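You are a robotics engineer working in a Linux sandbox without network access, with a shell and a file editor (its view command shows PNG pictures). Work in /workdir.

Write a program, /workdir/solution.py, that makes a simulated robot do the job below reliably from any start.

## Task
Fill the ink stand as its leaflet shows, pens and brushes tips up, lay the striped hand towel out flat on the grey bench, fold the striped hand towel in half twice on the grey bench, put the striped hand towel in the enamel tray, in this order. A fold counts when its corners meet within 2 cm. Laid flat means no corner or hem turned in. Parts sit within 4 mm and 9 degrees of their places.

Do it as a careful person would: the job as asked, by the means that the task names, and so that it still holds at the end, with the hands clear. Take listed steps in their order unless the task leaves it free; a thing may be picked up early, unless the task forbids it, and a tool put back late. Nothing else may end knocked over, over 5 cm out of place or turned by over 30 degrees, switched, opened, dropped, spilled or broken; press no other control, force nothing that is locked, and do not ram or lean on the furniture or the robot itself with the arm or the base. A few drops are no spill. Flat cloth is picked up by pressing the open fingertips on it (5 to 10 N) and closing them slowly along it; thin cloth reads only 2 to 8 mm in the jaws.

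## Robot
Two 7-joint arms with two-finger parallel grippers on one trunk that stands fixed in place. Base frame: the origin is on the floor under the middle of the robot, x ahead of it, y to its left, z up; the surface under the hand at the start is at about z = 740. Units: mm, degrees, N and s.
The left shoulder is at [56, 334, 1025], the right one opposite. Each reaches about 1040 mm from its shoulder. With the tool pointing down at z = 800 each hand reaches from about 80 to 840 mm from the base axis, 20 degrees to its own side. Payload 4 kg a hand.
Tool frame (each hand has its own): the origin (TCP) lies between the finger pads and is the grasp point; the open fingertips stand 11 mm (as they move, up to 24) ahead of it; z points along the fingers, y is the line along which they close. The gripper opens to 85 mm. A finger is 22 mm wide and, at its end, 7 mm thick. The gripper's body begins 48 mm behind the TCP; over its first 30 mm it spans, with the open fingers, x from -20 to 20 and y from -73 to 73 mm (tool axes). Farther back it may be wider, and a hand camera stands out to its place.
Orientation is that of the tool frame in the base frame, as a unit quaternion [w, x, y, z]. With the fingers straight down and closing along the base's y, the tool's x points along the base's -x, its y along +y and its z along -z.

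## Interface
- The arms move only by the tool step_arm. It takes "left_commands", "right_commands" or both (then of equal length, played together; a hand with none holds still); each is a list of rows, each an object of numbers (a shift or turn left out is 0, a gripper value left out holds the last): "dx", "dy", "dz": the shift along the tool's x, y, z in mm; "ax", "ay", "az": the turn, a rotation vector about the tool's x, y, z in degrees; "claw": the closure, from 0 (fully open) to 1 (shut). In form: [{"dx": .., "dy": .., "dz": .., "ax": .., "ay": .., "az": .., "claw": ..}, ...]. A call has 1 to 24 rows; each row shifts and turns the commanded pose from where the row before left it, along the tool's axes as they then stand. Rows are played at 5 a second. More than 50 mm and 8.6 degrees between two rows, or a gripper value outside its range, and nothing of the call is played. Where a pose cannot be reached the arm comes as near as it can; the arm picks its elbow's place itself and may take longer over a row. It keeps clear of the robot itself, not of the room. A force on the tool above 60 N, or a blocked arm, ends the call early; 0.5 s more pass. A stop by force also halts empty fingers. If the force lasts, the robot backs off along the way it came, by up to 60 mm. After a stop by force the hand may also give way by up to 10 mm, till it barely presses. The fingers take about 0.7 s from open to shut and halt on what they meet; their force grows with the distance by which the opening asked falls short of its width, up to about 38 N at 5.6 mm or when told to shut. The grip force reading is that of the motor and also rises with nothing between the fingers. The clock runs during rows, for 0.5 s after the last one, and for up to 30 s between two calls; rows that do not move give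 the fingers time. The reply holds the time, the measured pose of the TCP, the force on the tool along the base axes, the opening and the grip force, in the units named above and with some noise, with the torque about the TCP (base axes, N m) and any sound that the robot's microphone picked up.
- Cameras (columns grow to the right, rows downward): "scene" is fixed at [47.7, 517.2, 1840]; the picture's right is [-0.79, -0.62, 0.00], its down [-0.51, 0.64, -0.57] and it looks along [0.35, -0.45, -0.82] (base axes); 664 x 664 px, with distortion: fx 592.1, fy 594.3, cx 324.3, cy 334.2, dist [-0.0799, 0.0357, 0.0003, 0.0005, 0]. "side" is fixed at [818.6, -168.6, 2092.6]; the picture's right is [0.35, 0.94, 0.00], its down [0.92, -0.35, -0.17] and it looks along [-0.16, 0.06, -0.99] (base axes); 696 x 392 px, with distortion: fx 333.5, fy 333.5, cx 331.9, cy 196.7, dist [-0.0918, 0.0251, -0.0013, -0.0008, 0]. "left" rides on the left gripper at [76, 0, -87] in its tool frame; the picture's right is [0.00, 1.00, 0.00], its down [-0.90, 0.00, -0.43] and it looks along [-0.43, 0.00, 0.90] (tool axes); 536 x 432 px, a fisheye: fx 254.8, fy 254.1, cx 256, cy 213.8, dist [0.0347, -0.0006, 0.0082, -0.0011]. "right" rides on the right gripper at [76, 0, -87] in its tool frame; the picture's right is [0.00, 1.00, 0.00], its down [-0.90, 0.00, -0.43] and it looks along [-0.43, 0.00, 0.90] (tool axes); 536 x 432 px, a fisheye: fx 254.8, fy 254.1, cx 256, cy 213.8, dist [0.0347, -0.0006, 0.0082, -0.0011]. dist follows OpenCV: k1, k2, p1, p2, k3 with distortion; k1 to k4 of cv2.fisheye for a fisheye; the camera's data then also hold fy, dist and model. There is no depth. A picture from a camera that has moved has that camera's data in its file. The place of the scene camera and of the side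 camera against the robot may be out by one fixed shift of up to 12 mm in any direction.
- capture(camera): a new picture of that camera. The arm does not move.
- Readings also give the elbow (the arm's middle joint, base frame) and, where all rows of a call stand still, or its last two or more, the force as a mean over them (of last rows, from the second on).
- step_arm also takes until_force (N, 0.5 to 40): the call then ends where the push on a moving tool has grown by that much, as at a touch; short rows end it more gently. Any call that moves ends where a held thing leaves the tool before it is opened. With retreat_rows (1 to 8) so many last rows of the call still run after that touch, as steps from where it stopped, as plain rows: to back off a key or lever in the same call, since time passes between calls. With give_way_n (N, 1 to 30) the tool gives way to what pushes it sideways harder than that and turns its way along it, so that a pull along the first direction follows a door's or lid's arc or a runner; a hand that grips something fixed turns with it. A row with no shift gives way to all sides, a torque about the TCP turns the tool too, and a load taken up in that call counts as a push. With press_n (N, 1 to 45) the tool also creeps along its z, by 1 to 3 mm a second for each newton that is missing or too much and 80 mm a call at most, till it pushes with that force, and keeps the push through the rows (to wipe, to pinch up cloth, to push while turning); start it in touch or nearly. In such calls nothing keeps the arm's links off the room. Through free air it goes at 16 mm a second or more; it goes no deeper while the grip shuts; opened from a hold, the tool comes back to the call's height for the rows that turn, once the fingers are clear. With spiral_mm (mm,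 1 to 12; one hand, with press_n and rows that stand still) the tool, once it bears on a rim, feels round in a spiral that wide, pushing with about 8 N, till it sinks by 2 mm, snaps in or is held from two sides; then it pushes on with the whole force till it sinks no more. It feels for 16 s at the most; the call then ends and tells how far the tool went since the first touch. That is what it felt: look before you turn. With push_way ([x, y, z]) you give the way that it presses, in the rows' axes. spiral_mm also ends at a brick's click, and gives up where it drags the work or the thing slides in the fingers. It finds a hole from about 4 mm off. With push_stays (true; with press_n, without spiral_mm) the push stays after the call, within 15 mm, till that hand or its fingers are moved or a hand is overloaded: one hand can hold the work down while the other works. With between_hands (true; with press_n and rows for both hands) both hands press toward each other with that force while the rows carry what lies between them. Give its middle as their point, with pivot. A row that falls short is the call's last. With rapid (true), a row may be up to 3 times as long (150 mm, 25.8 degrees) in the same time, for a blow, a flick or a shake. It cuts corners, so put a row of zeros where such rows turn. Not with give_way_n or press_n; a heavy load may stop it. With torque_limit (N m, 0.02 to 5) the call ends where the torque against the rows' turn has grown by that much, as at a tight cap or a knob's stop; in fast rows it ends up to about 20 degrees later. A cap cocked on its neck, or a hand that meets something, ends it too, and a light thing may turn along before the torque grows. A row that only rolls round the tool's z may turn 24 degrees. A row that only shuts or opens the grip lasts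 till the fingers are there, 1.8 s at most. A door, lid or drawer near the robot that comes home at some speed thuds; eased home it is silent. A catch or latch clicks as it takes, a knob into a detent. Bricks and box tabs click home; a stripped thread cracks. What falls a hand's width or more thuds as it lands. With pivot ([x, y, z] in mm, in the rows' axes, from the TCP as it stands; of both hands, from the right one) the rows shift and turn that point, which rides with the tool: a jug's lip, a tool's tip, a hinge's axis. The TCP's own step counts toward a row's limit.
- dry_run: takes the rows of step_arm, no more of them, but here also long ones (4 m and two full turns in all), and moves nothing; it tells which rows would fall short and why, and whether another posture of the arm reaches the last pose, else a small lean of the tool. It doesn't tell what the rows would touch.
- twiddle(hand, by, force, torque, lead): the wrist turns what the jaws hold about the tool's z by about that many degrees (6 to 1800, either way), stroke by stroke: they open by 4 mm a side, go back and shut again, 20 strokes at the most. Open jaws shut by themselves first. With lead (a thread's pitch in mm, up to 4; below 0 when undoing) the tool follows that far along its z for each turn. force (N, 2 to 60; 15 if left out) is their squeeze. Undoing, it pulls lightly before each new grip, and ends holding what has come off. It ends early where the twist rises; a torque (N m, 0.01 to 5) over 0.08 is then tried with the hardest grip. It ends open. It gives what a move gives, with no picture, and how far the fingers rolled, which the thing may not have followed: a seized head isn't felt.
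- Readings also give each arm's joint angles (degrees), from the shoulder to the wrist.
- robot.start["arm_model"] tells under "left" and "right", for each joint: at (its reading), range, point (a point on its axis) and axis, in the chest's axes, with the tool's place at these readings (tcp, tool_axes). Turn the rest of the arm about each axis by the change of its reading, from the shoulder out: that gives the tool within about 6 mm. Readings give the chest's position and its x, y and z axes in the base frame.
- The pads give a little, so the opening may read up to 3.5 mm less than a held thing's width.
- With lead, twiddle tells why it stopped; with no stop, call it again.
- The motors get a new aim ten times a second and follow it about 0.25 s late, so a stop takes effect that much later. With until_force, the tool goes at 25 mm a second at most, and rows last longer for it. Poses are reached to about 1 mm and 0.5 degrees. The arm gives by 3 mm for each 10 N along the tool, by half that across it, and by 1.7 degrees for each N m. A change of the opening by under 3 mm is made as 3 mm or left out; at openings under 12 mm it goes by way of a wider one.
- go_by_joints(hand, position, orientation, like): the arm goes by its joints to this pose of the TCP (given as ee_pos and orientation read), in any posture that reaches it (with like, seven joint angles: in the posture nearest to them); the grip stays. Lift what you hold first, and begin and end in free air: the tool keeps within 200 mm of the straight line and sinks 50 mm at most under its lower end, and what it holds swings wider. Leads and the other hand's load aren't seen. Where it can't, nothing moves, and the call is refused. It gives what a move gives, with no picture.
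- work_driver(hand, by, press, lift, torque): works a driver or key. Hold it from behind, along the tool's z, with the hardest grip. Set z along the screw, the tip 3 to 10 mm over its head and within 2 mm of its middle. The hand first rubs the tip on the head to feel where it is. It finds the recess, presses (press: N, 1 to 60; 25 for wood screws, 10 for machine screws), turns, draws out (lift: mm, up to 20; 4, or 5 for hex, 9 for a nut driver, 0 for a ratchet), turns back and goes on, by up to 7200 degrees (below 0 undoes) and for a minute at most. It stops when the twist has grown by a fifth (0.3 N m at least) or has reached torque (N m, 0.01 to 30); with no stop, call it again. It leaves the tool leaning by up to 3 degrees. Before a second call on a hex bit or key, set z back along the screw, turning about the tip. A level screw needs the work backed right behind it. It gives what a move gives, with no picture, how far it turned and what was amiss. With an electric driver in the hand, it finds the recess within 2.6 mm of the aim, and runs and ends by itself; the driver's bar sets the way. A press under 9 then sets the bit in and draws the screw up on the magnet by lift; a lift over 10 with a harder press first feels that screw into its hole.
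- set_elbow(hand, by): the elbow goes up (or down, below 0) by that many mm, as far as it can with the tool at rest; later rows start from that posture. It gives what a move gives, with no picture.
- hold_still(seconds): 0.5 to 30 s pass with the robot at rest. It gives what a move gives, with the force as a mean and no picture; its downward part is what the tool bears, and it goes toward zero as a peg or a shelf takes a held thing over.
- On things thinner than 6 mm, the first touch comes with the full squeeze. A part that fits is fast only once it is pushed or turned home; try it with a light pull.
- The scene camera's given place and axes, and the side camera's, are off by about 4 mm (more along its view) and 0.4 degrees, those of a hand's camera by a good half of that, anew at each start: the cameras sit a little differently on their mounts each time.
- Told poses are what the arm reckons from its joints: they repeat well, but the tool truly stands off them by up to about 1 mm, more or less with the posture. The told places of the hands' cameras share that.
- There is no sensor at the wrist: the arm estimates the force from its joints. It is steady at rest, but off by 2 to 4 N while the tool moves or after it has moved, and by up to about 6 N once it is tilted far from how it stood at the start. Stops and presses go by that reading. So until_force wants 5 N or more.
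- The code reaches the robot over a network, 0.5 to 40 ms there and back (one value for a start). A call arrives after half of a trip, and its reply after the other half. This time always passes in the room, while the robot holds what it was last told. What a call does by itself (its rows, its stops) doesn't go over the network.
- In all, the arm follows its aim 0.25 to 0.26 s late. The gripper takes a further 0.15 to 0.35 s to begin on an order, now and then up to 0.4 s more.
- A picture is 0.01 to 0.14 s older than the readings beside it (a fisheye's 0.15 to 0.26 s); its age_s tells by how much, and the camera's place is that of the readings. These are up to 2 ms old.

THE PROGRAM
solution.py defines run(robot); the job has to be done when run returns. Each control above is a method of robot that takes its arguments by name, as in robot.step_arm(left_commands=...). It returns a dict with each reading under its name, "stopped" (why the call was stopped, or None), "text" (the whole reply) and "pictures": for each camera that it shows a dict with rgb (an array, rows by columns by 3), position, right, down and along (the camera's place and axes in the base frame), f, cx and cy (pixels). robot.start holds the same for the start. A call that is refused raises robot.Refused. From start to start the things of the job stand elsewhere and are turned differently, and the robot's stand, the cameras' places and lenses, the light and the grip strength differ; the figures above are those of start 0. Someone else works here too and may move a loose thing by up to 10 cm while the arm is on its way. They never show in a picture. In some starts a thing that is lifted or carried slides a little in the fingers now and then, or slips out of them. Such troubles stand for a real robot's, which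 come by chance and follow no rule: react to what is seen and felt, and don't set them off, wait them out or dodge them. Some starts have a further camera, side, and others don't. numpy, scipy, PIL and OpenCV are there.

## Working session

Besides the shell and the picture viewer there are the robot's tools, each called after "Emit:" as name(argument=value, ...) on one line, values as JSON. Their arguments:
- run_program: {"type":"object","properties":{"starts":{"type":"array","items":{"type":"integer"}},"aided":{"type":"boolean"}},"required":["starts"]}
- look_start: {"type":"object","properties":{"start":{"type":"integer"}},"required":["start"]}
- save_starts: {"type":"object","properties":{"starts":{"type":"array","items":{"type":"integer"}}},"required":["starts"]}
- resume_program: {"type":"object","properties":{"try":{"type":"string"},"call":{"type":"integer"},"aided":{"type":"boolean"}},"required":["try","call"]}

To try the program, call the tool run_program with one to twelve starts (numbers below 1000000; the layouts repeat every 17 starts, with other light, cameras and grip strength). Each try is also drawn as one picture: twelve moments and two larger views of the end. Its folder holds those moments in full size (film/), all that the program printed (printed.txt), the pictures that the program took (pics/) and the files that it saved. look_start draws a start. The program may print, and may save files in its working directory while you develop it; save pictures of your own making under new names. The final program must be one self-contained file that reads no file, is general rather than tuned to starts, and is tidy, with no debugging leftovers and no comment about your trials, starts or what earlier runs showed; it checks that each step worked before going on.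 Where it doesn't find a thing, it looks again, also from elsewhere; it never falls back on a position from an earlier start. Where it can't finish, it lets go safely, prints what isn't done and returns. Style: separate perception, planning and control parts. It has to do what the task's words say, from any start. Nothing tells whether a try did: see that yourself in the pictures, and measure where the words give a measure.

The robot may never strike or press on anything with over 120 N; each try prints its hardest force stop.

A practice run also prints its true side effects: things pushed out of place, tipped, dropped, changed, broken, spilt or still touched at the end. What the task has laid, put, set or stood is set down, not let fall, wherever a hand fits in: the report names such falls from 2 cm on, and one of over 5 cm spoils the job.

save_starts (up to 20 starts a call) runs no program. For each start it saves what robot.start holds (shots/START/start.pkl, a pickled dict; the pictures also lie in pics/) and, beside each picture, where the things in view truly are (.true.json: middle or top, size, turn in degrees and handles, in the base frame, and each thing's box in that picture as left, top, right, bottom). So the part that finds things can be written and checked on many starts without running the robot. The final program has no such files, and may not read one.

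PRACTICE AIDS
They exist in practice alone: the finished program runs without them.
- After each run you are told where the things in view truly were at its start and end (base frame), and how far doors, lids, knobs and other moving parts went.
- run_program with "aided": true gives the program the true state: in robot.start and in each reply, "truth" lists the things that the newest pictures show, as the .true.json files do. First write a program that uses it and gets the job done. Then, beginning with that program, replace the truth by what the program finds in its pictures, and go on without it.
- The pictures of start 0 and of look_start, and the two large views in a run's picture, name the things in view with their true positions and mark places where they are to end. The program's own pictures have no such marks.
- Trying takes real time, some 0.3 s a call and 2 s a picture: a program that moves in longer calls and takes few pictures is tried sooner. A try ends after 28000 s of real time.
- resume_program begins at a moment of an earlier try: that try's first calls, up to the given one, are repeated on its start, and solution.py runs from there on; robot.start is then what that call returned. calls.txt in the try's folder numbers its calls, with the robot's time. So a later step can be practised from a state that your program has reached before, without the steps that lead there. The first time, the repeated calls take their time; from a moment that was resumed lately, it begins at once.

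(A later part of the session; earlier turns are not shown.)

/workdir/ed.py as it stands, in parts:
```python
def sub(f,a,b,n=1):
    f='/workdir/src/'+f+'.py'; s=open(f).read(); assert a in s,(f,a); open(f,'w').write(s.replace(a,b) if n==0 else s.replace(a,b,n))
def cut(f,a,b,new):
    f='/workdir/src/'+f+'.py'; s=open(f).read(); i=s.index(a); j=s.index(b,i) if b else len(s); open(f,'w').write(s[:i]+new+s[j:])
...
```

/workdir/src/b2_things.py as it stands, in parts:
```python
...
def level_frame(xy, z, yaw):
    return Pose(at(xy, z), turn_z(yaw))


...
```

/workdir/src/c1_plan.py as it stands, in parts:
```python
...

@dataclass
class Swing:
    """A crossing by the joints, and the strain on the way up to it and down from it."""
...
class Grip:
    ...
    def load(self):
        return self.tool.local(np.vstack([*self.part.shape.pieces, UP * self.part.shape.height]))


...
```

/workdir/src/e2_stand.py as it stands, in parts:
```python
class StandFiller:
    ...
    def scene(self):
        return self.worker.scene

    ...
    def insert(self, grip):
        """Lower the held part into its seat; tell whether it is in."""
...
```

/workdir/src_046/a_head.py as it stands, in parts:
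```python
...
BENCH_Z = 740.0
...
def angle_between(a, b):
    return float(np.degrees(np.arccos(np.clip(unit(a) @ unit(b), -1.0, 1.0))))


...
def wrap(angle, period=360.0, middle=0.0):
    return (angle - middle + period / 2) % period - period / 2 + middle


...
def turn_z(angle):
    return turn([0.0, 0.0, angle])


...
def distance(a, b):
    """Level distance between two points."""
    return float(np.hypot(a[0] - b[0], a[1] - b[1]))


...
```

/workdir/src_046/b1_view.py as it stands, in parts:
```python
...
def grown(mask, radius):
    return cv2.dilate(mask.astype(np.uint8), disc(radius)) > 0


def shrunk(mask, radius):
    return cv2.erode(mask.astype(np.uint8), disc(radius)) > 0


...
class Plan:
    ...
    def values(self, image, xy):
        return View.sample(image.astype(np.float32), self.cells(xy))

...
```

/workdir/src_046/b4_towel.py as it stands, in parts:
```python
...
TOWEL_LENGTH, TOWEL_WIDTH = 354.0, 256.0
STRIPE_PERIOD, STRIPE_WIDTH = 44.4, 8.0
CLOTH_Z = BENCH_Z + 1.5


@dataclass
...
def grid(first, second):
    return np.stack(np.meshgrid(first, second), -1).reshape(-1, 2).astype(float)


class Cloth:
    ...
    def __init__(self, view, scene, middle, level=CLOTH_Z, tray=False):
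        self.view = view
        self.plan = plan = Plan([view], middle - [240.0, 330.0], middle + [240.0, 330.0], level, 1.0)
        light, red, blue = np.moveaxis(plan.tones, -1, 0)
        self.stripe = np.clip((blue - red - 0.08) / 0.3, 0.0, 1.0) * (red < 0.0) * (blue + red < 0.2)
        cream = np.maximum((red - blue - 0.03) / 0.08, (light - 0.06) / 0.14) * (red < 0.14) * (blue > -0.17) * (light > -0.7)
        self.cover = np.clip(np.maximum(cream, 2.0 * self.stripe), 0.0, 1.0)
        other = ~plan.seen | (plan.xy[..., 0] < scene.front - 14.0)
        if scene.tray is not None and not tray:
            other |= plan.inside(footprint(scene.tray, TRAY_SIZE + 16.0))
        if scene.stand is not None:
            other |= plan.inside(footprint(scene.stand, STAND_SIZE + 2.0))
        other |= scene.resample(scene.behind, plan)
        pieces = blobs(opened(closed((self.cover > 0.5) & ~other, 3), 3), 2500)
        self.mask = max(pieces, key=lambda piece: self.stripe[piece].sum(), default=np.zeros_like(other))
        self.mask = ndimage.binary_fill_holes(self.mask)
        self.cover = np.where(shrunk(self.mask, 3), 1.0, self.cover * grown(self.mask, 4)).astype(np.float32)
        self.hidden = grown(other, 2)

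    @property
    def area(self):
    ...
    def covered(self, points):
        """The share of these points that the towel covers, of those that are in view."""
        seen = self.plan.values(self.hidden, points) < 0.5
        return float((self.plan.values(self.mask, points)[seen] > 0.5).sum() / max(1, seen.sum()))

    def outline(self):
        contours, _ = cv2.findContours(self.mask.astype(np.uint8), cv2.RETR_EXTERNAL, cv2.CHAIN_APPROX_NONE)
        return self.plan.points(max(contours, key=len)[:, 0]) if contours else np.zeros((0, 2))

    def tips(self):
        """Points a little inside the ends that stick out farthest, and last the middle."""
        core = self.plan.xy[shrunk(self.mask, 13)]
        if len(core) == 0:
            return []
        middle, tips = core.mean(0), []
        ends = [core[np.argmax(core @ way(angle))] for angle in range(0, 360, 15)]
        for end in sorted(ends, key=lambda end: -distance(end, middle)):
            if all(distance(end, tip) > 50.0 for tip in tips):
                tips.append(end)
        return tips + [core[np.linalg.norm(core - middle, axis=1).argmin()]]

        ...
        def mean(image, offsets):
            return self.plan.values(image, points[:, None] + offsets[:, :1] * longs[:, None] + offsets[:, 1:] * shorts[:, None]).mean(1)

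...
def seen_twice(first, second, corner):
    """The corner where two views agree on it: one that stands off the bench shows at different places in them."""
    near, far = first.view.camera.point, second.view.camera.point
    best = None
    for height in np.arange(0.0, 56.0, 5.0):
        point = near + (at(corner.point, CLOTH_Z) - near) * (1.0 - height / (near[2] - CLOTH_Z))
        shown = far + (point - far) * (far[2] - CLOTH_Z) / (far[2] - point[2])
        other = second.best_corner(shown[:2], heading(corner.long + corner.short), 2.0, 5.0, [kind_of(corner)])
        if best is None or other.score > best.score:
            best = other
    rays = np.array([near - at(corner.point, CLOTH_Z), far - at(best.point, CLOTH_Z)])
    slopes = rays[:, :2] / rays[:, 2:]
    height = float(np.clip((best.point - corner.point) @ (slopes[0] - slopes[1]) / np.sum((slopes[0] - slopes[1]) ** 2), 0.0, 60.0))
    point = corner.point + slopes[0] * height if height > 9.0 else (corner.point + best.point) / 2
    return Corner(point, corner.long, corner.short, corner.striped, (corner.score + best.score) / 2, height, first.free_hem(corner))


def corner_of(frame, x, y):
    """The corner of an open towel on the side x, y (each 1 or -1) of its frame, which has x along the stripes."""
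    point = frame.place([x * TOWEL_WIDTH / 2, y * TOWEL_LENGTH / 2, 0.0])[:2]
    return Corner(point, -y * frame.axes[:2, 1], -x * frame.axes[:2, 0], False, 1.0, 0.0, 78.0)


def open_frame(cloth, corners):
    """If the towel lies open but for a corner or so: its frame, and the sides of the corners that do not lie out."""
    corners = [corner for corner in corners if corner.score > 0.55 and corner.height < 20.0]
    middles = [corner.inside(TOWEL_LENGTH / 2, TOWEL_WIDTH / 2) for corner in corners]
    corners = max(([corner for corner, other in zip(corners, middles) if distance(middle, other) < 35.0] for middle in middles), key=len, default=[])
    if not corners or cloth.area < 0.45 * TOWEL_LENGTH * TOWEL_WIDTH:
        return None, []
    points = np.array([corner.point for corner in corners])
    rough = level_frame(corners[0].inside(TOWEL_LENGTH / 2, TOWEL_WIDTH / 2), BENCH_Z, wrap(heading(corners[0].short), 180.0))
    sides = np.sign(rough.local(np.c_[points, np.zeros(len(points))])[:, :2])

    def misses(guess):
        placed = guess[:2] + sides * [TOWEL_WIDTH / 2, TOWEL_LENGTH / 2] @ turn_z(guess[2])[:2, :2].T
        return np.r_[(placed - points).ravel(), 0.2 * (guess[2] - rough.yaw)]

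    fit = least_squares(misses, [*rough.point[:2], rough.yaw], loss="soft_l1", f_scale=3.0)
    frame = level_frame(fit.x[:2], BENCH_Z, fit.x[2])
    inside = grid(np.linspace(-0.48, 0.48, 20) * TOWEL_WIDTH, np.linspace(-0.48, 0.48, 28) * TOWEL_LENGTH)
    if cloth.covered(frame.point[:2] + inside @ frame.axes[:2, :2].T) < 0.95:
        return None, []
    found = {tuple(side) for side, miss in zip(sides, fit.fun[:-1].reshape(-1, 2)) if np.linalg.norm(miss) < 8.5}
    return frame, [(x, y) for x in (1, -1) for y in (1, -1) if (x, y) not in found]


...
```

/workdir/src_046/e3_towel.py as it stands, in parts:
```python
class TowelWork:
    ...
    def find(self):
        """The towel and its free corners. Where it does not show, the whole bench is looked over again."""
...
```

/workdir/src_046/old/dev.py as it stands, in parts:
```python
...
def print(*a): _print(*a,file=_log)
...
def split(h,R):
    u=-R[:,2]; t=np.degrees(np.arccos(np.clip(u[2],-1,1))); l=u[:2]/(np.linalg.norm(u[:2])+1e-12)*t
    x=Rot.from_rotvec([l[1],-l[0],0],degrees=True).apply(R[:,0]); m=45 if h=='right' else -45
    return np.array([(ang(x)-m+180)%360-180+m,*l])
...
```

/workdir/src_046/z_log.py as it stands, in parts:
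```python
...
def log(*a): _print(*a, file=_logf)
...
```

```bash
cd /workdir && cat src/e2_stand.py
```

```text
class StandFiller:
    """The first step: every part into its seat, in the leaflet's order."""

    def __init__(self, worker):
        self.worker, self.hands = worker, worker.hands

    @property
    def scene(self):
        return self.worker.scene

    def run(self):
        for attempt in range(4):
            if self.scene.stand is None and attempt:
                self.worker.survey(aside=40.0 * (-1) ** attempt)
            elif towel_in_the_way(self.scene):
                self.move_towel_aside()
        if self.scene.stand is None:
            raise Unfinished("the ink stand was not found")
        self.calibrate()
        self.fill()

    def fill(self):
        """Seat what is not yet in its seat, till a look shows all parts there."""
        for _ in range(3):
            for part in PARTS:
                if part not in self.scene.seated:
                    self.seat(part)
            if self.check():
                return
        raise Unfinished("not in the ink stand: " + ", ".join(part.name for part in PARTS if part not in self.scene.seated))

    def move_towel_aside(self):
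        worker, hands, scene = self.worker, self.hands, self.scene
        relief, (place, along) = Relief(scene), towel_siding(scene)
        for handle in towel_handles(scene):
            facings = [heading(at(handle, 0.0) - shoulder("right")) + turned for turned in (0.0, 45.0, -45.0, 90.0, -90.0)]
            tools = [Pose(at(handle, BENCH_Z + 28.0), tool_axes(facing)) for facing in facings]
            solid = Relief(scene, towel=False)
            tool = max(tools, key=lambda tool: min(4.0, solid.clearance(tool, hand_points(45.0))))
            if not (reachable("right", tool) and worker.travel("right", tool.at_height(BENCH_Z + 115.0), relief, opening=40.0)):
                continue
            hands.move("right", tool.at_height(BENCH_Z + 45.0), until_force=8.0)
            if hands.pose("right").point[2] < BENCH_Z + 56.0 and worker.pinch({"right": tool}, 40.0):
                high = BENCH_Z + 430.0
                over = Pose(at(place - along * 15.0, high), tool_axes(heading(at(place, 0.0) - shoulder("right"))))
                if hands.move("right", tool.at_height(high), over, step=25.0) is None:
                    hands.move("right", over.at_height(BENCH_Z + 200.0), Pose(at(place + along * 35.0, BENCH_Z + 55.0), over.axes), step=25.0)
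                break
            hands.move("right", tool.at_height(BENCH_Z + 115.0), opening=40.0)
        hands.stay(["right"], 2, opening=55.0)
        worker.survey()

    def find_stand_in(self, view):
        """Fit the stand in one view, from where it was or else from where its colour shows."""
        rough = find_stand(Plan.around([view], self.scene.stand.point, 260.0, STAND_TOP, 2.0))
        fits = [fit_stand([view], start) for start in (self.scene.stand, rough) if start is not None]
        stand, _, agreeing = max(fits, key=lambda fit: fit[2])
        return stand if agreeing > 0.22 else None

    def look_at_stand(self, load=None):
        """Update the stand's frame from a close look; return that view, or None."""
        for higher in (0.0, 90.0, 40.0):
            stand = self.scene.stand
            view = self.worker.look_down("right", stand.point, 215.0 + higher, Relief(self.scene), facing=stand.yaw, load=load)
            found = self.find_stand_in(view) if view else None
            if found is not None:
                self.scene.stand = found
                if distance(found.point, stand.point) < 30.0:
                    return view
        return None

    def calibrate(self):
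        """Find how the right camera sits on its mount, from views of the empty stand."""
        worker = self.worker
        for _ in range(3):
            first = self.look_at_stand()
            stand, relief = self.scene.stand, Relief(self.scene)
            views = [first] + [worker.look_down("right", stand.place(shift), height, relief, facing=stand.yaw + turned)
                               for shift, height, turned in (((-10, 0, 0), 215.0, 90.0), ((-20, 0, 0), 300.0, 0.0), ((-15, -20, 0), 230.0, -75.0))]
            stand, error, agreeing = fit_stand([view for view in views if view is not None], stand, calibrate=True)
            note("calibrate", stand, error, agreeing)
            if agreeing > 0.3:
                self.scene.stand, worker.mount_error["right"] = stand, error
                return

    def examine(self, part, spot):
        """The frame of a part near `spot`, from two close looks; None if it does not show there."""
        worker, relief = self.worker, Relief(self.scene)
        for _ in range(3):
            hand = "right" if distance(spot, shoulder("right")) < 690.0 else "left"
            options = {"facing": 90.0, "tilts": (25.0, 10.0, 0.0)} if part.shape is PEN and hand == "right" else {}
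            first = worker.look_down(hand, spot, 225.0, relief, **options)
            if first is None:
                return None
            spots = loose_spots(part, [first], self.scene, spot - 140.0, spot + 140.0)
            seen = min(spots[:2], key=lambda other: distance(other, spot), default=spot)
            if distance(seen, spot) > 35.0:
                spot = seen
                continue
            beside = Pose(first.tool.point + first.tool.axes[:, 0] * 60.0, first.tool.axes)
            if not (reachable(hand, beside) and relief.clearance(beside, hand_points(85.0)) > 15.0):
                beside = first.tool.shifted(-first.tool.axes[:, 0] * 45.0 + UP * 25.0)
            self.hands.move(hand, beside)
            frame = fit_part(part, [first, worker.look(hand)], seen)
            note("examine", part, frame)
            if frame is not None:
                self.scene.spots[part] = [frame.place(UP * min(part.shape.height / 2, PEN_SHAFT / 2))[:2]]
                return frame
            if not spots:
                return None
        return None

    def locate(self, part):
        """Look for a part where it was; then survey again, from elsewhere, and under the towel."""
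        for attempt in range(4):
            if attempt == 2 and self.scene.towel is not None:
                self.move_towel_aside()
            elif attempt:
                self.worker.survey(aside=(0.0, 45.0, -45.0)[attempt - 1])
            for spot in list(self.scene.spots.get(part, []))[:3]:
                frame = self.examine(part, spot)
                if frame is not None:
                    return frame
        return None

    def seat(self, part):
        """Take a part to its seat. One that lies badly, or is out of the right hand's reach, is first set down anew."""
        for _ in range(9):
            frame = self.locate(part)
            if frame is None:
                return
            scene = self.scene
            if tilt_of(frame) < 8.0 and np.linalg.norm(frame.point - scene.seat_of(part).point) < 7.0:
                scene.seated.add(part)
                return
            relief = Relief(scene, without=part)
            frame, grip, then = plan_pick(part, frame, scene, relief)
            note("plan", part, grip and grip.hand, then)
            if grip is None:
                return
            if not self.pick(grip, frame, relief):
                continue
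            if then == "seat" and self.insert(grip):
                scene.seated.add(part)
                return
            self.set_down(grip, lying=then == "lay" or part.shape is PEN)

    def holds(self, grip):
        """Whether the part is between the fingers as it was gripped."""
        width = grip.part.shape.width
        return width - 3.5 < self.hands.opening(grip.hand) < width + 3.5

    def pick(self, grip, frame, relief):
        hands, hand, tool = self.hands, grip.hand, grip.tool_for(frame)
        above = tool.shifted(UP * (25.0 if grip.part.shape is PEN else 42.0))
        if not self.worker.travel(hand, above, relief, opening=grip.opening, then=[tool]):
            return False
        hands.move(hand, tool, until_force=9.0)
        if hands.pose(hand).point[2] < tool.point[2] + 6.0:
            grip.tool = Pose(frame.local(hands.aim[hand].point), grip.tool.axes)
            hands.stay([hand], 3, opening=0.0)
            if self.holds(grip):
                if grip.part.shape is PEN:
                    view = self.worker.look(hand)
                    grip.end_seen = pen_end(view, grip.part, grip.part_in(view.tool))
                hands.move(hand, tool.shifted(UP * 14.0), step=14.0)
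                if self.holds(grip):
                    return True
        hands.stay([hand], 2, opening=grip.opening)
        hands.move(hand, above.shifted(UP * 20.0))
        return False

    def let_go(self, grip):
        """Open a little and leave the part without brushing it."""
        hands, hand = self.hands, grip.hand
        hands.stay([hand], 3, opening=grip.part.shape.width + 13.0)
        tool = hands.aim[hand]
        upright = tilt_of(grip.part_in(tool)) < 45.0
        back = -tool.axes[:, 2] * 48.0 if upright else UP * 45.0
        hands.move(hand, tool.shifted(back), step=16.0)

    def set_down(self, grip, lying):
        """Put the held part on a bare place of the bench, by touch, as it may have slid in the fingers."""
        hands, hand, part = self.hands, grip.hand, grip.part
        relief, tried = Relief(self.scene, without=part), []
        load = np.vstack([grip.load, grip.load - hands.aim[hand].axes.T @ UP * 15.0])
        for _ in range(4):
            self.scene.spots[part] = [hands.pose(hand).point[:2]]
            if hands.opening(hand) < 2.0:
                return
            frame = resting_place(grip, relief, hands.aim[hand].point, BENCH_Z + part.shape.width / 2, lying, tried)
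            if frame is None:
                break
            tool = grip.tool_for(frame)
            tried.append(frame.place(UP * min(part.shape.height, PEN_SHAFT) / 2)[:2])
            if self.worker.travel(hand, tool.shifted(UP * 38.0), relief, load, then=[tool]) and hands.opening(hand) > 2.0:
                self.scene.spots[part] = [tried[-1]]
                break
        hands.move(hand, hands.aim[hand].at_height(BENCH_Z + 5.0), until_force=6.0)
        self.let_go(grip)

    @staticmethod
    def has_slid(grip, view, allowed):
        """Whether a pen sits otherwise in the fingers than when it was gripped; it would then lean and jam in its hole."""
        end = None if grip.end_seen is None else pen_end(view, grip.part, grip.part_in(view.tool))
        if grip.part.shape is PEN: note("end", grip.part, grip.end_seen, end)
        return end is not None and abs(end - grip.end_seen) > allowed

    def insert(self, grip):
        """Lower the held part into its seat; tell whether it is in."""
        hands, hand, part = self.hands, grip.hand, grip.part
        view = self.look_at_stand(grip.load)
        if view is None or not self.holds(grip) or self.has_slid(grip, view, 2.5):
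            return False
        relief = Relief(self.scene, without=part)
        frame = seating_frame(grip, self.scene, relief, hands.opening(hand))
        if frame is None:
            return False
        seated = grip.tool_for(frame)
        beside = self.scene.stand.axes[:, 1] * (17.0 if part.shape is PEN else 0.0)
        over = seated.shifted(beside + UP * (STAND_TOP - SEAT_Z + 12.0))
        if not (self.worker.travel(hand, over, relief, grip.load, then=[seated]) and self.holds(grip)):
            return False
        if self.lower_pen(grip, frame) if part.shape is PEN else self.lower_bottle(grip, seated):
            self.let_go(grip)
            note("seated", part)
            return True
        hands.move(hand, hands.aim[hand].shifted(UP * 30.0), step=15.0)
        hands.forget_press([hand])
        return False

    def press_down(self, hand, force, **options):
        self.hands.stay([hand], 3, press_n=force, push_way=(self.hands.aim[hand].axes.T @ -UP).tolist(), **options)

    def lower_bottle(self, grip, seated):
        """One that lands on the rim is eased in by a spiral. One that has slid in the fingers is home higher up."""
        hands, hand = self.hands, grip.hand
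        hands.move(hand, seated.shifted(-UP * 5.0), until_force=6.0)
        landed = hands.pose(hand).point[2]
        note("touch", grip.part, landed - seated.point[2])
        if self.holds(grip) and landed > seated.point[2] + 7.0:
            self.press_down(hand, 9.0, spiral_mm=5.0)
            note("spiral", grip.part, hands.pose(hand).point[2] - seated.point[2])
        return hands.pose(hand).point[2] < max(seated.point[2] + 13.0, landed - 13.0)

    def lower_pen(self, grip, frame):
        """Stand the pen beside its hole, so that one picture shows both on one level, then shift it by what that shows."""
        hands, hand, part = self.hands, grip.hand, grip.part
        if hands.move(hand, hands.aim[hand].shifted(-UP * 20.0), until_force=6.0) is None:
            return False
        note("touch", part, STAND_TOP - grip.part_in(hands.pose(hand)).point[2])
        view = self.worker.look(hand)
        foot, hole = find_foot(view, part, grip.part_in(view.tool).point), find_hole(view, frame.point)
        note("sight", part, foot is not None and foot - grip.part_in(view.tool).point, hole is not None and hole - frame.point, float(find_hole.score))
        if foot is None or hole is None or self.has_slid(grip, view, 5.5):
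            return False
        on_rim = Pose(view.tool.point + hole - foot, hands.aim[hand].axes)
        hands.move(hand, hands.aim[hand].shifted(UP * 7.0), on_rim.shifted(UP * 7.0), on_rim.shifted(UP * 4.0), step=9.0)
        note("touch", part, "over")
        hands.move(hand, on_rim.shifted(-UP * 25.0), until_force=6.0)
        note("touch", part, on_rim.point[2] - hands.pose(hand).point[2])
        if self.holds(grip) and 1.5 < on_rim.point[2] - hands.pose(hand).point[2] < 16.0:
            self.press_down(hand, 10.0)
            note("spiral", part, on_rim.point[2] - hands.pose(hand).point[2])
        return on_rim.point[2] - hands.pose(hand).point[2] > 13.0

    def check(self):
        """Look at the filled stand from its front; whatever does not show in its seat is no longer counted in."""
        scene = self.scene
        self.look_at_stand()
        view = self.worker.look_down("right", scene.stand.place([-75.0, 0.0, 0.0]), 330.0, Relief(scene), facing=scene.stand.yaw, tilts=(20.0, 10.0, 0.0))
        for part in list(scene.seated):
            if view is not None and not shows_seated(view, scene, part):
                note("not seated", part)
                scene.seated.discard(part)
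                scene.spots[part] = [scene.seat_of(part).point[:2]]
        return len(scene.seated) == len(PARTS)
```

```bash
cd /workdir && cat > k8.py <<'EOF'
import glob,pickle,re,numpy as np,os
np.set_printoptions(precision=1,suppress=True,linewidth=200)
for d in sorted(glob.glob('runs/0[2-4]*')):
    if not os.path.exists(d+'/log.txt'): continue
    L=open(d+'/log.txt').read().split('\n')
    caps=sorted((int(re.findall(r'cap(\d+)',f)[0]),f) for f in glob.glob(d+'/cap*.pkl'))
    def corners(f):
        for t in pickle.load(open(f,'rb'))['truth'] or []:
            if t['name']=='striped hand towel': return np.array(t['own_corners'],float)
    for i,l in enumerate(L):
        if "took {'left'" in l and "None), 'right'" in l and 'None)}' in l:
            n=int(re.findall(r'#(\d+)',l)[0]); P={}
            for m in L[max(0,i-10):i]:
                if 'until_force' in m: P[m.split()[2]]=np.array(re.findall(r'\[([^\]]*)\]',m)[0].split(),float)
            a=[f for k,f in caps if k<n]; b=[f for k,f in caps if k>n]
            if not a or not b or len(P)<2: continue
            A,B=corners(a[-1]),corners(b[0])
            if A is None or B is None: continue
            print(d[5:],n,l[l.find('took'):][:55]); print('   pins',P['L'][:2],P['R'][:2]); print('   before',*A[:,:2]); print('   after ',*B)
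EOF
python3 k8.py | tail -n 72
```

```text
021_start28 89 took {'left': (2.6, None), 'right': (2.3, None)} l->c2:
   pins [348.   75.8] [ 332.1 -252.8]
   before [ 199. -266.] [220.  90.] [471.  78.] [ 457. -272.]
   after  [ 267. -287.  743.] [255.  69. 745.] [256.  73. 744.] [ 267. -283.  741.]
024_start15 155 took {'left': (2.8, None), 'right': (2.5, None)} l->c1:
   pins [442.5 121.7] [ 452.6 -204.2]
   before [ 579. -218.] [566. 136.] [311. 126.] [ 325. -224.]
   after  [ 406. -221.  741.] [394. 136. 741.] [362. 133. 741.] [ 371. -218.  743.]
024_start32 69 took {'left': (2.5, None), 'right': (2.5, None)} l->c1:
   pins [438.1 130. ] [ 460.3 -194.8]
   before [ 337. -224.] [311. 129.] [567. 152.] [ 589. -199.]
   after  [ 374. -223.  742.] [360. 131. 743.] [360. 138. 741.] [ 377. -219.  741.]
030_start32 14 took {'left': (3.9, None), 'right': (3.1, None)} l->c1:
   pins [375.9 -40.7] [484.7 -36.7]
   before [ 374. -223.] [360. 131.] [360. 138.] [ 377. -219.]
   after  [340.  11. 745.] [356.  21. 741.] [337.  12. 741.] [337.   6. 744.]
034_start46 142 took {'left': (2.4, None), 'right': (2.4, None)} l->c1:
   pins [388.8  21.7] [ 388. -303.]
   before [ 515. -318.] [514.  31.] [261.  35.] [ 266. -314.]
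   after  [ 293. -323.  741.] [292.  31. 743.] [295.  34. 748.] [ 299. -316.  762.]
034_start46 160 took {'left': (4.9, None), 'right': (10.5, None)} l->c3
   pins [ 301.2 -143.9] [ 406.8 -142.8]
   before [ 293. -323.] [292.  31.] [295.  34.] [ 299. -316.]
   after  [262.   3. 741.] [262. -18. 742.] [277.   0. 741.] [282.  19. 760.]
035_start32 24 took {'left': (2.5, None), 'right': (2.5, None)} l->c1:
   pins [335.5 -41.1] [564.5 -24.2]
   before [ 337. -224.] [311. 129.] [567. 152.] [ 589. -199.]
   after  [320.  94. 741.] [322.  87. 741.] [ 318. -170.  741.] [ 321. -161.  743.]
035_start32 40 took {'left': (2.5, None), 'right': (2.8, None)} l->c1:
   pins [332.1 -34.7] [478.4 -34.5]
   before [320.  94.] [322.  87.] [ 318. -170.] [ 321. -161.]
   after  [324.  51. 741.] [ 296. -128.  672.] [ 241. -124.  697.] [327.  46. 743.]
046_start17 511 took {'left': (2.5, None), 'right': (2.5, None)} l->c1:
   pins [287.4 -27.4] [515.9 -30.8]
   before [ 270. -204.] [278. 149.] [536. 146.] [ 523. -202.]
   after  [270. 105. 742.] [271. 101. 741.] [ 269. -158.  742.] [ 274. -147.  743.]
046_start17 526 took {'left': (5.1, None), 'right': (4.8, None)} l->c3:
   pins [281.4 -25.1] [430.2 -25.3]
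   before [270. 105.] [271. 101.] [ 269. -158.] [ 274. -147.]
   after  [277.  60. 741.] [273.  58. 743.] [270.  61. 746.] [289.  65. 746.]
046_start24 411 took {'left': (2.4, None), 'right': (2.4, None)} l->c1:
   pins [ 237.5 -210.5] [ 467.7 -210.3]
   before [ 229. -389.] [225. -36.] [480. -29.] [ 484. -385.]
   after  [221. -80. 742.] [220. -87. 741.] [ 220. -342.  744.] [ 222. -336.  748.]
046_start24 431 took {'left': (5.6, None), 'right': (2.8, None)} l->c3:
   pins [ 229.1 -210.5] [ 377.1 -211.8]
   before [221. -80.] [220. -87.] [ 220. -342.] [ 222. -336.]
   after  [ 362. -118.  741.] [ 333. -133.  741.] [ 347. -105.  742.] [ 349. -111.  747.]
046_start24 441 took {'left': (3.2, None), 'right': (5.6, None)} l->c3:
   pins [ 229.3 -210.6] [ 378.4 -212.1]
   before [221. -80.] [220. -87.] [ 220. -342.] [ 222. -336.]
   after  [ 362. -118.  741.] [ 333. -133.  741.] [ 347. -105.  742.] [ 349. -111.  747.]
046_start24 451 took {'left': (4.8, None), 'right': (5.2, None)} l->c3:
   pins [ 229.7 -210.9] [ 377.7 -211.2]
   before [221. -80.] [220. -87.] [ 220. -342.] [ 222. -336.]
   after  [ 362. -118.  741.] [ 333. -133.  741.] [ 347. -105.  742.] [ 349. -111.  747.]
```

```bash
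cd /workdir && cat > k9.py <<'EOF'
import glob,pickle,re,numpy as np,os
np.set_printoptions(precision=0,suppress=True,linewidth=200)
for d in sorted(glob.glob('runs/0[0-4]*')):
    caps=sorted((int(re.findall(r'cap(\d+)',f)[0]),f) for f in glob.glob(d+'/cap*.pkl')); last=None
    for n,f in caps:
        for t in pickle.load(open(f,'rb')).get('truth') or []:
            if t['name']=='striped hand towel' and t.get('lies_open',0)>=0.95 and 'own_corners' in t:
                c=np.array(t['own_corners'],float)
                if last is not None and np.abs(c-last).max()<3: continue
                last=c; D=lambda i,j:np.linalg.norm(c[i]-c[j])
                a,b=c[1]-c[0],c[3]-c[0]
                print(d[5:],n,t['lies_open'],'top',t['top_z']-740,'hems',np.array([D(0,3),D(1,2),D(0,1),D(2,3)]),'diag',np.array([D(0,2),D(1,3)]),'diff %.0f'%(D(0,2)-D(1,3)),'face',int(np.sign(a[0]*b[1]-a[1]*b[0])),'z',c[:,2]-740)
EOF
python3 k9.py; python3 - <<'EOF'
import pickle
for t in pickle.load(open('/workdir/runs/046_start17/cap502.pkl','rb'))['truth']:
    if 'towel' in t['name']: print(t)
EOF
```

```text
020_start15 44 0.98 top 16.0 hems [252. 249. 348. 355.] diag [438. 425.] diff 13 face 1 z [ 6. 16.  1.  2.]
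020_start15 61 0.97 top 16.0 hems [253. 243. 351. 353.] diag [435. 426.] diff 9 face 1 z [ 6. 16.  1.  3.]
020_start15 85 0.97 top 17.0 hems [251. 241. 355. 350.] diag [429. 430.] diff -1 face -1 z [10.  1. 17.  9.]
021_start11 63 0.98 top 30.0 hems [245. 224. 329. 354.] diag [435. 391.] diff 44 face 1 z [14. 30.  5.  7.]
021_start28 79 1.0 top 10.0 hems [258. 251. 357. 350.] diag [439. 433.] diff 6 face -1 z [1. 1. 4. 1.]
021_start32 46 0.97 top 9.0 hems [250. 252. 343. 357.] diag [436. 425.] diff 11 face 1 z [1. 1. 1. 2.]
022_start15 82 1.0 top 6.0 hems [253. 256. 355. 351.] diag [437. 433.] diff 4 face -1 z [1. 2. 1. 1.]
022_start15 107 1.0 top 6.0 hems [254. 258. 351. 354.] diag [436. 436.] diff 0 face -1 z [2. 2. 1. 1.]
022_start28 54 0.99 top 5.0 hems [254. 258. 350. 349.] diag [436. 430.] diff 6 face -1 z [4. 1. 1. 1.]
022_start28 81 1.0 top 5.0 hems [256. 257. 349. 353.] diag [438. 432.] diff 6 face -1 z [3. 1. 1. 1.]
022_start28 107 1.0 top 6.0 hems [257. 258. 351. 356.] diag [440. 435.] diff 5 face -1 z [4. 1. 1. 1.]
022_start32 51 1.0 top 6.0 hems [252. 258. 350. 352.] diag [437. 431.] diff 6 face -1 z [1. 1. 1. 1.]
022_start32 68 0.99 top 12.0 hems [247. 258. 353. 353.] diag [439. 429.] diff 10 face -1 z [1. 1. 1. 1.]
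022_start32 94 1.0 top 5.0 hems [254. 259. 350. 354.] diag [437. 434.] diff 4 face -1 z [1. 1. 1. 1.]
022_start32 119 1.0 top 5.0 hems [257. 258. 350. 352.] diag [435. 436.] diff -0 face 1 z [1. 1. 2. 1.]
024_start15 145 1.0 top 13.0 hems [254. 255. 354. 350.] diag [436. 433.] diff 3 face 1 z [6. 8. 1. 4.]
024_start32 60 1.0 top 6.0 hems [253. 257. 354. 352.] diag [441. 430.] diff 11 face -1 z [1. 1. 1. 1.]
024_start46 58 1.0 top 9.0 hems [255. 229. 321. 351.] diag [436. 390.] diff 47 face 1 z [8. 1. 9. 0.]
033_start46 4 1.0 top 9.0 hems [255. 229. 321. 351.] diag [436. 390.] diff 47 face 1 z [8. 1. 9. 0.]
034_start46 4 1.0 top 9.0 hems [255. 229. 321. 351.] diag [436. 390.] diff 47 face 1 z [8. 1. 9. 0.]
034_start46 26 1.0 top 9.0 hems [254. 227. 322. 352.] diag [437. 388.] diff 49 face 1 z [7. 1. 8. 1.]
034_start46 39 0.99 top 9.0 hems [256. 228. 324. 351.] diag [434. 394.] diff 40 face 1 z [8. 1. 9. 1.]
034_start46 105 1.0 top 12.0 hems [248. 255. 351. 337.] diag [435. 417.] diff 18 face 1 z [ 4.  1.  1. 12.]
034_start46 118 1.0 top 22.0 hems [236. 253. 349. 339.] diag [435. 408.] diff 27 face 1 z [ 3.  1.  1. 22.]
034_start46 131 1.0 top 19.0 hems [250. 253. 349. 349.] diag [435. 425.] diff 10 face 1 z [ 3.  1.  1. 19.]
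035_start32 4 1.0 top 6.0 hems [253. 257. 354. 352.] diag [441. 430.] diff 11 face -1 z [1. 1. 1. 1.]
046_start17 499 1.0 top 6.0 hems [253. 258. 353. 348.] diag [440. 428.] diff 12 face -1 z [1. 1. 1. 1.]
046_start24 385 1.0 top 12.0 hems [250. 255. 352. 355.] diag [439. 430.] diff 8 face -1 z [2. 3. 1. 3.]
046_start24 398 1.0 top 6.0 hems [255. 255. 353. 356.] diag [439. 435.] diff 4 face -1 z [2. 4. 1. 1.]
046_start26 305 1.0 top 29.0 hems [242. 256. 355. 335.] diag [441. 408.] diff 33 face -1 z [ 1.  1.  1. 29.]
046_start26 319 0.95 top 24.0 hems [239. 255. 336. 337.] diag [409. 425.] diff -17 face -1 z [15.  1.  1. 22.]
046_start26 333 0.95 top 19.0 hems [226. 256. 353. 345.] diag [423. 423.] diff 1 face -1 z [ 1.  1.  1. 19.]
046_start26 377 0.99 top 21.0 hems [247. 256. 350. 345.] diag [430. 427.] diff 4 face -1 z [ 1.  1.  1. 21.]
046_start26 391 1.0 top 20.0 hems [251. 256. 353. 345.] diag [434. 428.] diff 7 face -1 z [ 1.  1.  1. 20.]
{'name': 'striped hand towel', 'centre': [401.0, -28.0, 741.0], 'corners': [[278.0, 149.0, 741.0], [270.0, -204.0, 741.0], [523.0, -202.0, 741.0], [536.0, 146.0, 741.0]], 'top_z': 746.0, 'own_corners': [[270.0, -204.0, 741.0], [278.0, 149.0, 741.0], [536.0, 146.0, 741.0], [523.0, -202.0, 741.0]], 'lies_open': 1.0}
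{'name': 'towel tray', 'top': [411.0, -347.0, 744.0], 'size': [184.0, 234.0], 'yaw': -81.0}
```

```bash
cd /workdir && cp -r src src_048 && cat ed.py && sed -n 95,202p src/b1_view.py && grep -n "def towel_siding" -B3 -A32 src/c1_plan.py; grep -n "def find_towel" -A14 src/b2_things.py
```

```text
def sub(f,a,b,n=1):
    f='/workdir/src/'+f+'.py'; s=open(f).read(); assert a in s,(f,a); open(f,'w').write(s.replace(a,b) if n==0 else s.replace(a,b,n))
def cut(f,a,b,new):
    f='/workdir/src/'+f+'.py'; s=open(f).read(); i=s.index(a); j=s.index(b,i) if b else len(s); open(f,'w').write(s[:i]+new+s[j:])
def add(f,new):
    open('/workdir/src/'+f+'.py','a').write(new)

    def on_level(self, pixels, z):
        """Where the rays of these pixels meet the level z."""
        rays = self.rays(pixels)
        return self.camera.point + rays * ((z - self.camera.point[2]) / np.minimum(rays[..., 2], -1e-3))[..., None]

    @staticmethod
    def sample(image, pixels):
        pixels = np.asarray(pixels, np.float32)
        grid = pixels if pixels.ndim == 3 else pixels.reshape(1, -1, 2)
        values = cv2.remap(image, grid[..., 0], grid[..., 1], cv2.INTER_LINEAR)
        return values.reshape(pixels.shape[:-1] + image.shape[2:])

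    def sees(self, pixels):
        return self.sample(self.valid.astype(np.uint8) * 255, pixels) > 250

    def _unobstructed(self, opening):
        rows, columns = np.indices(self.rgb.shape[:2])
        inside = np.hypot((columns - self.centre[0]) / self.focal[0], (rows - self.centre[1]) / self.focal[1]) < 1.1
        mask = inside.astype(np.uint8)
        for part in gripper_parts(opening):
            cv2.fillConvexPoly(mask, cv2.convexHull(np.int32(self.project(self.tool.place(part)))), 0)
        return shrunk(mask, 3)

    def _relative_tones(self, bench_tone):
        logs = np.log(cv2.GaussianBlur(self.rgb.astype(np.float32), (0, 0), 0.7) + 6.0)
        tones = np.stack([logs.mean(-1), logs[..., 0] - logs[..., 1], logs[..., 2] - logs[..., 1]], -1)
        pixels = np.stack(np.meshgrid(np.arange(0, logs.shape[1], 5), np.arange(0, logs.shape[0], 5)), -1).reshape(-1, 2)
        ground = self.on_level(pixels, BENCH_Z)
        usable = self.valid & ~grown(self.rgb.max(-1) > 240, 2)
        pixels = pixels[usable[pixels[:, 1], pixels[:, 0]] & (ground[:, 0] > 230) & (ground[:, 0] < 900) & (np.abs(ground[:, 1] + 100) < 600)]
        samples = cv2.blur(tones, (5, 5))[pixels[:, 1], pixels[:, 0]]
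        if bench_tone is None:
            seeds = samples[::max(1, len(samples) // 200)]
            votes = (np.abs(samples[None] - seeds[:, None]) < [0.15, 0.03, 0.03]).all(-1).sum(1)
            bench_tone = seeds[votes.argmax()]
        bench = (np.abs(samples - bench_tone) < [0.45, 0.05, 0.05]).all(-1)
        if bench.sum() < 150:
            return (tones - bench_tone).astype(np.float32), bench_tone

        def terms(u, v):
            u, v = (u - self.centre[0]) / self.focal[0], (v - self.centre[1]) / self.focal[1]
            return np.stack([np.ones_like(u), u, v, u * u, u * v, v * v], -1)

        design, bright = terms(pixels[:, 0], pixels[:, 1]), samples[:, 0]
        shading = np.array([np.percentile(bright[bench], 22), 0, 0, 0, 0, 0])
        for width in (0.2, 0.15, 0.12, 0.08):
            use = bench & (np.abs(bright - design @ shading) < width)
            shading = np.linalg.solve(design[use].T @ design[use] + np.diag([1e-6] + [2.0] * 5), design[use].T @ bright[use])
        bench_tone = np.median(samples[use], 0)
        rows, columns = np.indices(logs.shape[:2])
        tones[..., 0] -= terms(columns, rows) @ shading
        tones[..., 1:] -= bench_tone[1:]
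        return tones.astype(np.float32), bench_tone


class Plan:
    """Views redrawn as seen from above at one level; each cell comes from the nearest camera."""

    def __init__(self, views, low, high, z, cell):
        self.low, self.cell, self.z = np.array(low, float), cell, z
        rows, columns = np.indices(np.ceil((np.array(high) - self.low) / cell).astype(int))
        self.xy = np.stack([rows, columns], -1) * cell + self.low
        points = np.concatenate([self.xy, np.full(rows.shape + (1,), z)], -1)
        self.tones = np.zeros(rows.shape + (3,), np.float32)
        self.slant = np.full(rows.shape, np.inf)
        for view in views:
            pixels = view.project(points)
            slant = np.linalg.norm(self.xy - view.camera.point[:2], axis=-1) / (view.camera.point[2] - z)
            better = view.sees(pixels) & (slant < self.slant)
            self.tones[better] = view.sample(view.tones, pixels)[better]
            self.slant[better] = slant[better]
        self.seen = np.isfinite(self.slant)

    @classmethod
    def around(cls, views, middle, reach, z, cell):
        middle = np.asarray(middle, float)[:2]
        return cls(views, middle - reach, middle + reach, z, cell)

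    def cells(self, xy):
        """Points as (column, row), the order that OpenCV uses."""
        return ((np.asarray(xy, float)[..., :2] - self.low) / self.cell)[..., ::-1]

    def points(self, cells):
        return np.asarray(cells, float)[..., ::-1] * self.cell + self.low

    def values(self, image, xy):
        return View.sample(image.astype(np.float32), self.cells(xy))

    def area(self, mask):
        return float(mask.sum()) * self.cell ** 2

    def inside(self, outline):
        mask = np.zeros(self.seen.shape, np.uint8)
        cv2.fillPoly(mask, [np.int32(np.round(self.cells(outline)))], 1)
        return mask > 0

    def near(self, point, radius):
        return np.linalg.norm(self.xy - np.asarray(point, float)[:2], axis=-1) < radius

    def rectangle(self, mask):
        """Middle, heading of the long side, length and width of the least rectangle around a mask."""
        middle, (first, second), angle = cv2.minAreaRect(self.xy[mask].astype(np.float32))
        if first < second:
            first, second, angle = second, first, angle + 90.0
        return np.array(middle), wrap(angle, 180.0), first + self.cell, second + self.cell


289-    return handles
290-
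291-
292:def towel_siding(scene):
293-    """A bare place for the heap while the stand is filled, and the way in which it has the most room."""
294-    relief = Relief(scene, towel=False)
295-    taken = relief.room == 0
296-    if scene.stand is not None:
297-        lane = level_frame(scene.stand.place([25.0, -150.0, 0.0]), BENCH_Z, scene.stand.yaw)
298-        taken |= relief.plan.inside(footprint(lane, (90.0, 110.0)))
299-    room = ndimage.distance_transform_edt(~taken) * relief.CELL
300-    places = relief.plan.xy
301-    span = np.linalg.norm(places - shoulder("right")[:2], axis=-1)
302-    score = np.where((span > 290.0) & (span < 640.0), np.minimum(room, 130.0) - 0.04 * span, -1000.0)
303-    place = places.reshape(-1, 2)[score.argmax()]
304-    angle = max(range(0, 180, 15), key=lambda angle: relief.plan.values(room, place + np.outer([-60.0, 60.0], way(angle))).min())
305-    return place, way(angle)
306-
307-
224:def find_towel(plan, hidden):
225-    """The mask of the towel: the cream and blue patch that has the most stripes."""
226-    stripes = coloured(plan, "stripe") & ~hidden
227-    cloth = (coloured(plan, "cream") | stripes | coloured(plan, "white")) & ~hidden
228-    pieces = blobs(opened(closed(cloth, 4 / plan.cell), 4 / plan.cell), 3000 / plan.cell ** 2)
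229-    best = max(pieces, key=lambda piece: (piece & stripes).sum(), default=None)
230-    if best is None or plan.area(best & stripes) < 200:
231-        return None
232-    return ndimage.binary_fill_holes(best)
233-
234-
235-def whiteness(tones):
236-    return tones[..., 0] - np.maximum(0.0, tones[..., 1] - 0.1) - np.maximum(0.0, -tones[..., 2] - 0.07)
237-
238-
```

```bash
cd /workdir && cat > /tmp/e1.py <<'EOF'
import sys; sys.path.insert(0,'/workdir')
from ed import *
sub('b4_towel','''    def tips(self):''','''    def stripe_heading(self):
        """The way the stripes run, from -90 to 90, and how well they agree on it, from 0 to 1."""
        along_x, along_y = np.gradient(cv2.GaussianBlur(self.stripe.astype(np.float32), (0, 0), 2.0))
        doubled = ((along_x + 1j * along_y) ** 2)[shrunk(self.mask, 8)]
        return wrap(np.degrees(np.angle(doubled.sum())) / 2 + 90.0, 180.0), abs(doubled.sum()) / (abs(doubled).sum() + 1e-9)

    def shear(self, frame):
        """By how many degrees the open towel's stripes stand off square to its long hems."""
        local = frame.local(np.c_[self.outline(), np.zeros(len(self.outline()))])
        hems = [local[(np.abs(local[:, 0] - side * TOWEL_WIDTH / 2) < 15.0) & (np.abs(local[:, 1]) < TOWEL_LENGTH / 2 - 25.0)] for side in (1, -1)]
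        slopes = [np.polyfit(hem[:, 1], hem[:, 0], 1)[0] for hem in hems if len(hem) > 200]
        return float(self.stripe_heading()[0] - frame.yaw + np.degrees(np.mean(slopes))) if slopes else 0.0

    def tips(self):''')
sub('b4_towel','''        self.hidden = grown(other, 2)
''','''        self.hidden = grown(other, 2)
        self.overhangs = bool((plan.xy[self.mask][:, 0] < scene.front - 3.0).sum() > 150)
''')
sub('b4_towel','if height > 9.0 else','if height > 15.0 else')
cut('b4_towel','def open_frame','@dataclass\nclass Folded','''def rough_frame(cloth):
    """The frame of a towel that lies mostly open, from its stripes and its outline; None if it does not."""
    if cloth.area < 0.45 * TOWEL_LENGTH * TOWEL_WIDTH:
        return None
    yaw, agreement = cloth.stripe_heading()
    axes = turn_z(yaw)[:2, :2]
    low, high = np.percentile(cloth.plan.xy[cloth.mask] @ axes, (0.3, 99.7), axis=0)
    middle = axes @ [high[0] - TOWEL_WIDTH / 2 if cloth.overhangs else (low[0] + high[0]) / 2, (low[1] + high[1]) / 2]
    inside = grid(np.linspace(-0.48, 0.48, 20) * TOWEL_WIDTH, np.linspace(-0.48, 0.48, 28) * TOWEL_LENGTH)
    return level_frame(middle, BENCH_Z, yaw) if agreement > 0.85 and cloth.covered(middle + inside @ axes.T) > 0.86 else None


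def open_frame(cloth, corners):
    """If the towel lies mostly open: its frame, and by their sides those of its corners that lie out, with the hems between them."""
    rough, found = rough_frame(cloth), {}
    if rough is None:
        return None, found
    for side in SIDES:
        near = [corner for corner in corners if corner.score > 0.5 and distance(corner.point, corner_of(rough, *side).point) < 24.0]
        if near and angle_between(near[0].long, corner_of(rough, *side).long) < 25.0:
            found[side] = near[0]
    if len(found) < 2:
        return rough, {}
    points, sides = np.array([corner.point for corner in found.values()]), np.array(list(found))

    def misses(guess):
        placed = guess[:2] + sides * [TOWEL_WIDTH / 2, TOWEL_LENGTH / 2] @ turn_z(guess[2])[:2, :2].T
        return np.r_[(placed - points).ravel(), guess[2] - rough.yaw]

    fit = least_squares(misses, [*rough.point[:2], rough.yaw], loss="soft_l1", f_scale=3.0)
    lengths = np.linalg.norm(fit.fun[:-1].reshape(-1, 2), axis=1)
    return level_frame(fit.x[:2], BENCH_Z, fit.x[2]), {side: corner for (side, corner), length in zip(found.items(), lengths) if length < 10.5}


def hems_lie_out(cloth, frame):
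    """Whether the towel covers its frame up to the rim on all four sides."""
    along = np.linspace(-1.0, 1.0, 30)
    rims = [grid([side], along) for side in (1, -1)] + [grid(along, [side]) for side in (1, -1)]
    return all(cloth.covered(frame.point[:2] + rim * [TOWEL_WIDTH / 2 - 11.0, TOWEL_LENGTH / 2 - 11.0] @ frame.axes[:2, :2].T) > 0.9 for rim in rims)


''')
sub('b4_towel','CLOTH_Z = BENCH_Z + 1.5\n','CLOTH_Z = BENCH_Z + 1.5\nSIDES = ((1, 1), (1, -1), (-1, 1), (-1, -1))\n')
EOF
python3 /tmp/e1.py; cat sv.py | head -30
```

```text
# evaluate the surveys of recorded runs: python3 sv.py RUN [RUN..]
from tl import *
def surveys(run,start):
    C=[r for r in caps(run,start) if r['hand'] in HANDS]; B={}; out=[]; cur=[]
    for r in C:
        if r['tag'].startswith('survey'):
            v=mkview(r,B.get(r['hand'])); B.setdefault(r['hand'],v.bench_tone); cur.append(v)
            if len(cur)==3: yield cur; cur=[]
def truth(V):
    T={}
    for v in V: T.update(v.rec['T'])
    return T
if __name__=='__main__':
  for run in map(int,sys.argv[1:]):
    for d in sorted(glob.glob('runs/%03d_start*'%run)):
        st=int(d.split('start')[1]); S=None; line=[]
        for k,V in enumerate(surveys(run,st)):
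            if k>3: break
            try: S=read_scene(V,S)
            except Exception as e: line.append('CRASH %s'%e); continue
            T=truth(V); bad=[]
            for p in PARTS:
                t=T.get(p.name)
                if not t: bad.append(p.colour+':unseen'); continue
                if 'ink stand' in T and distance(t['centre'],T['ink stand']['centre'])<100 and t['tilt']<5 and t['centre'][2]>768: continue
                ds=[distance(s,t['centre']) for s in S.spots[p]]; ok=[i for i,x in enumerate(ds) if x<(45 if p.shape is PEN else 30)]
                if not ok: bad.append(p.colour+':MISS')
                elif ok[0]: bad.append(p.colour+':#%d'%ok[0])
            for n,x in (('stand',S.stand),('tray',S.tray),('board',S.board),('towel',S.towel),('leaflet',S.leaflet)):
                if x is None: bad.append('no '+n)
```

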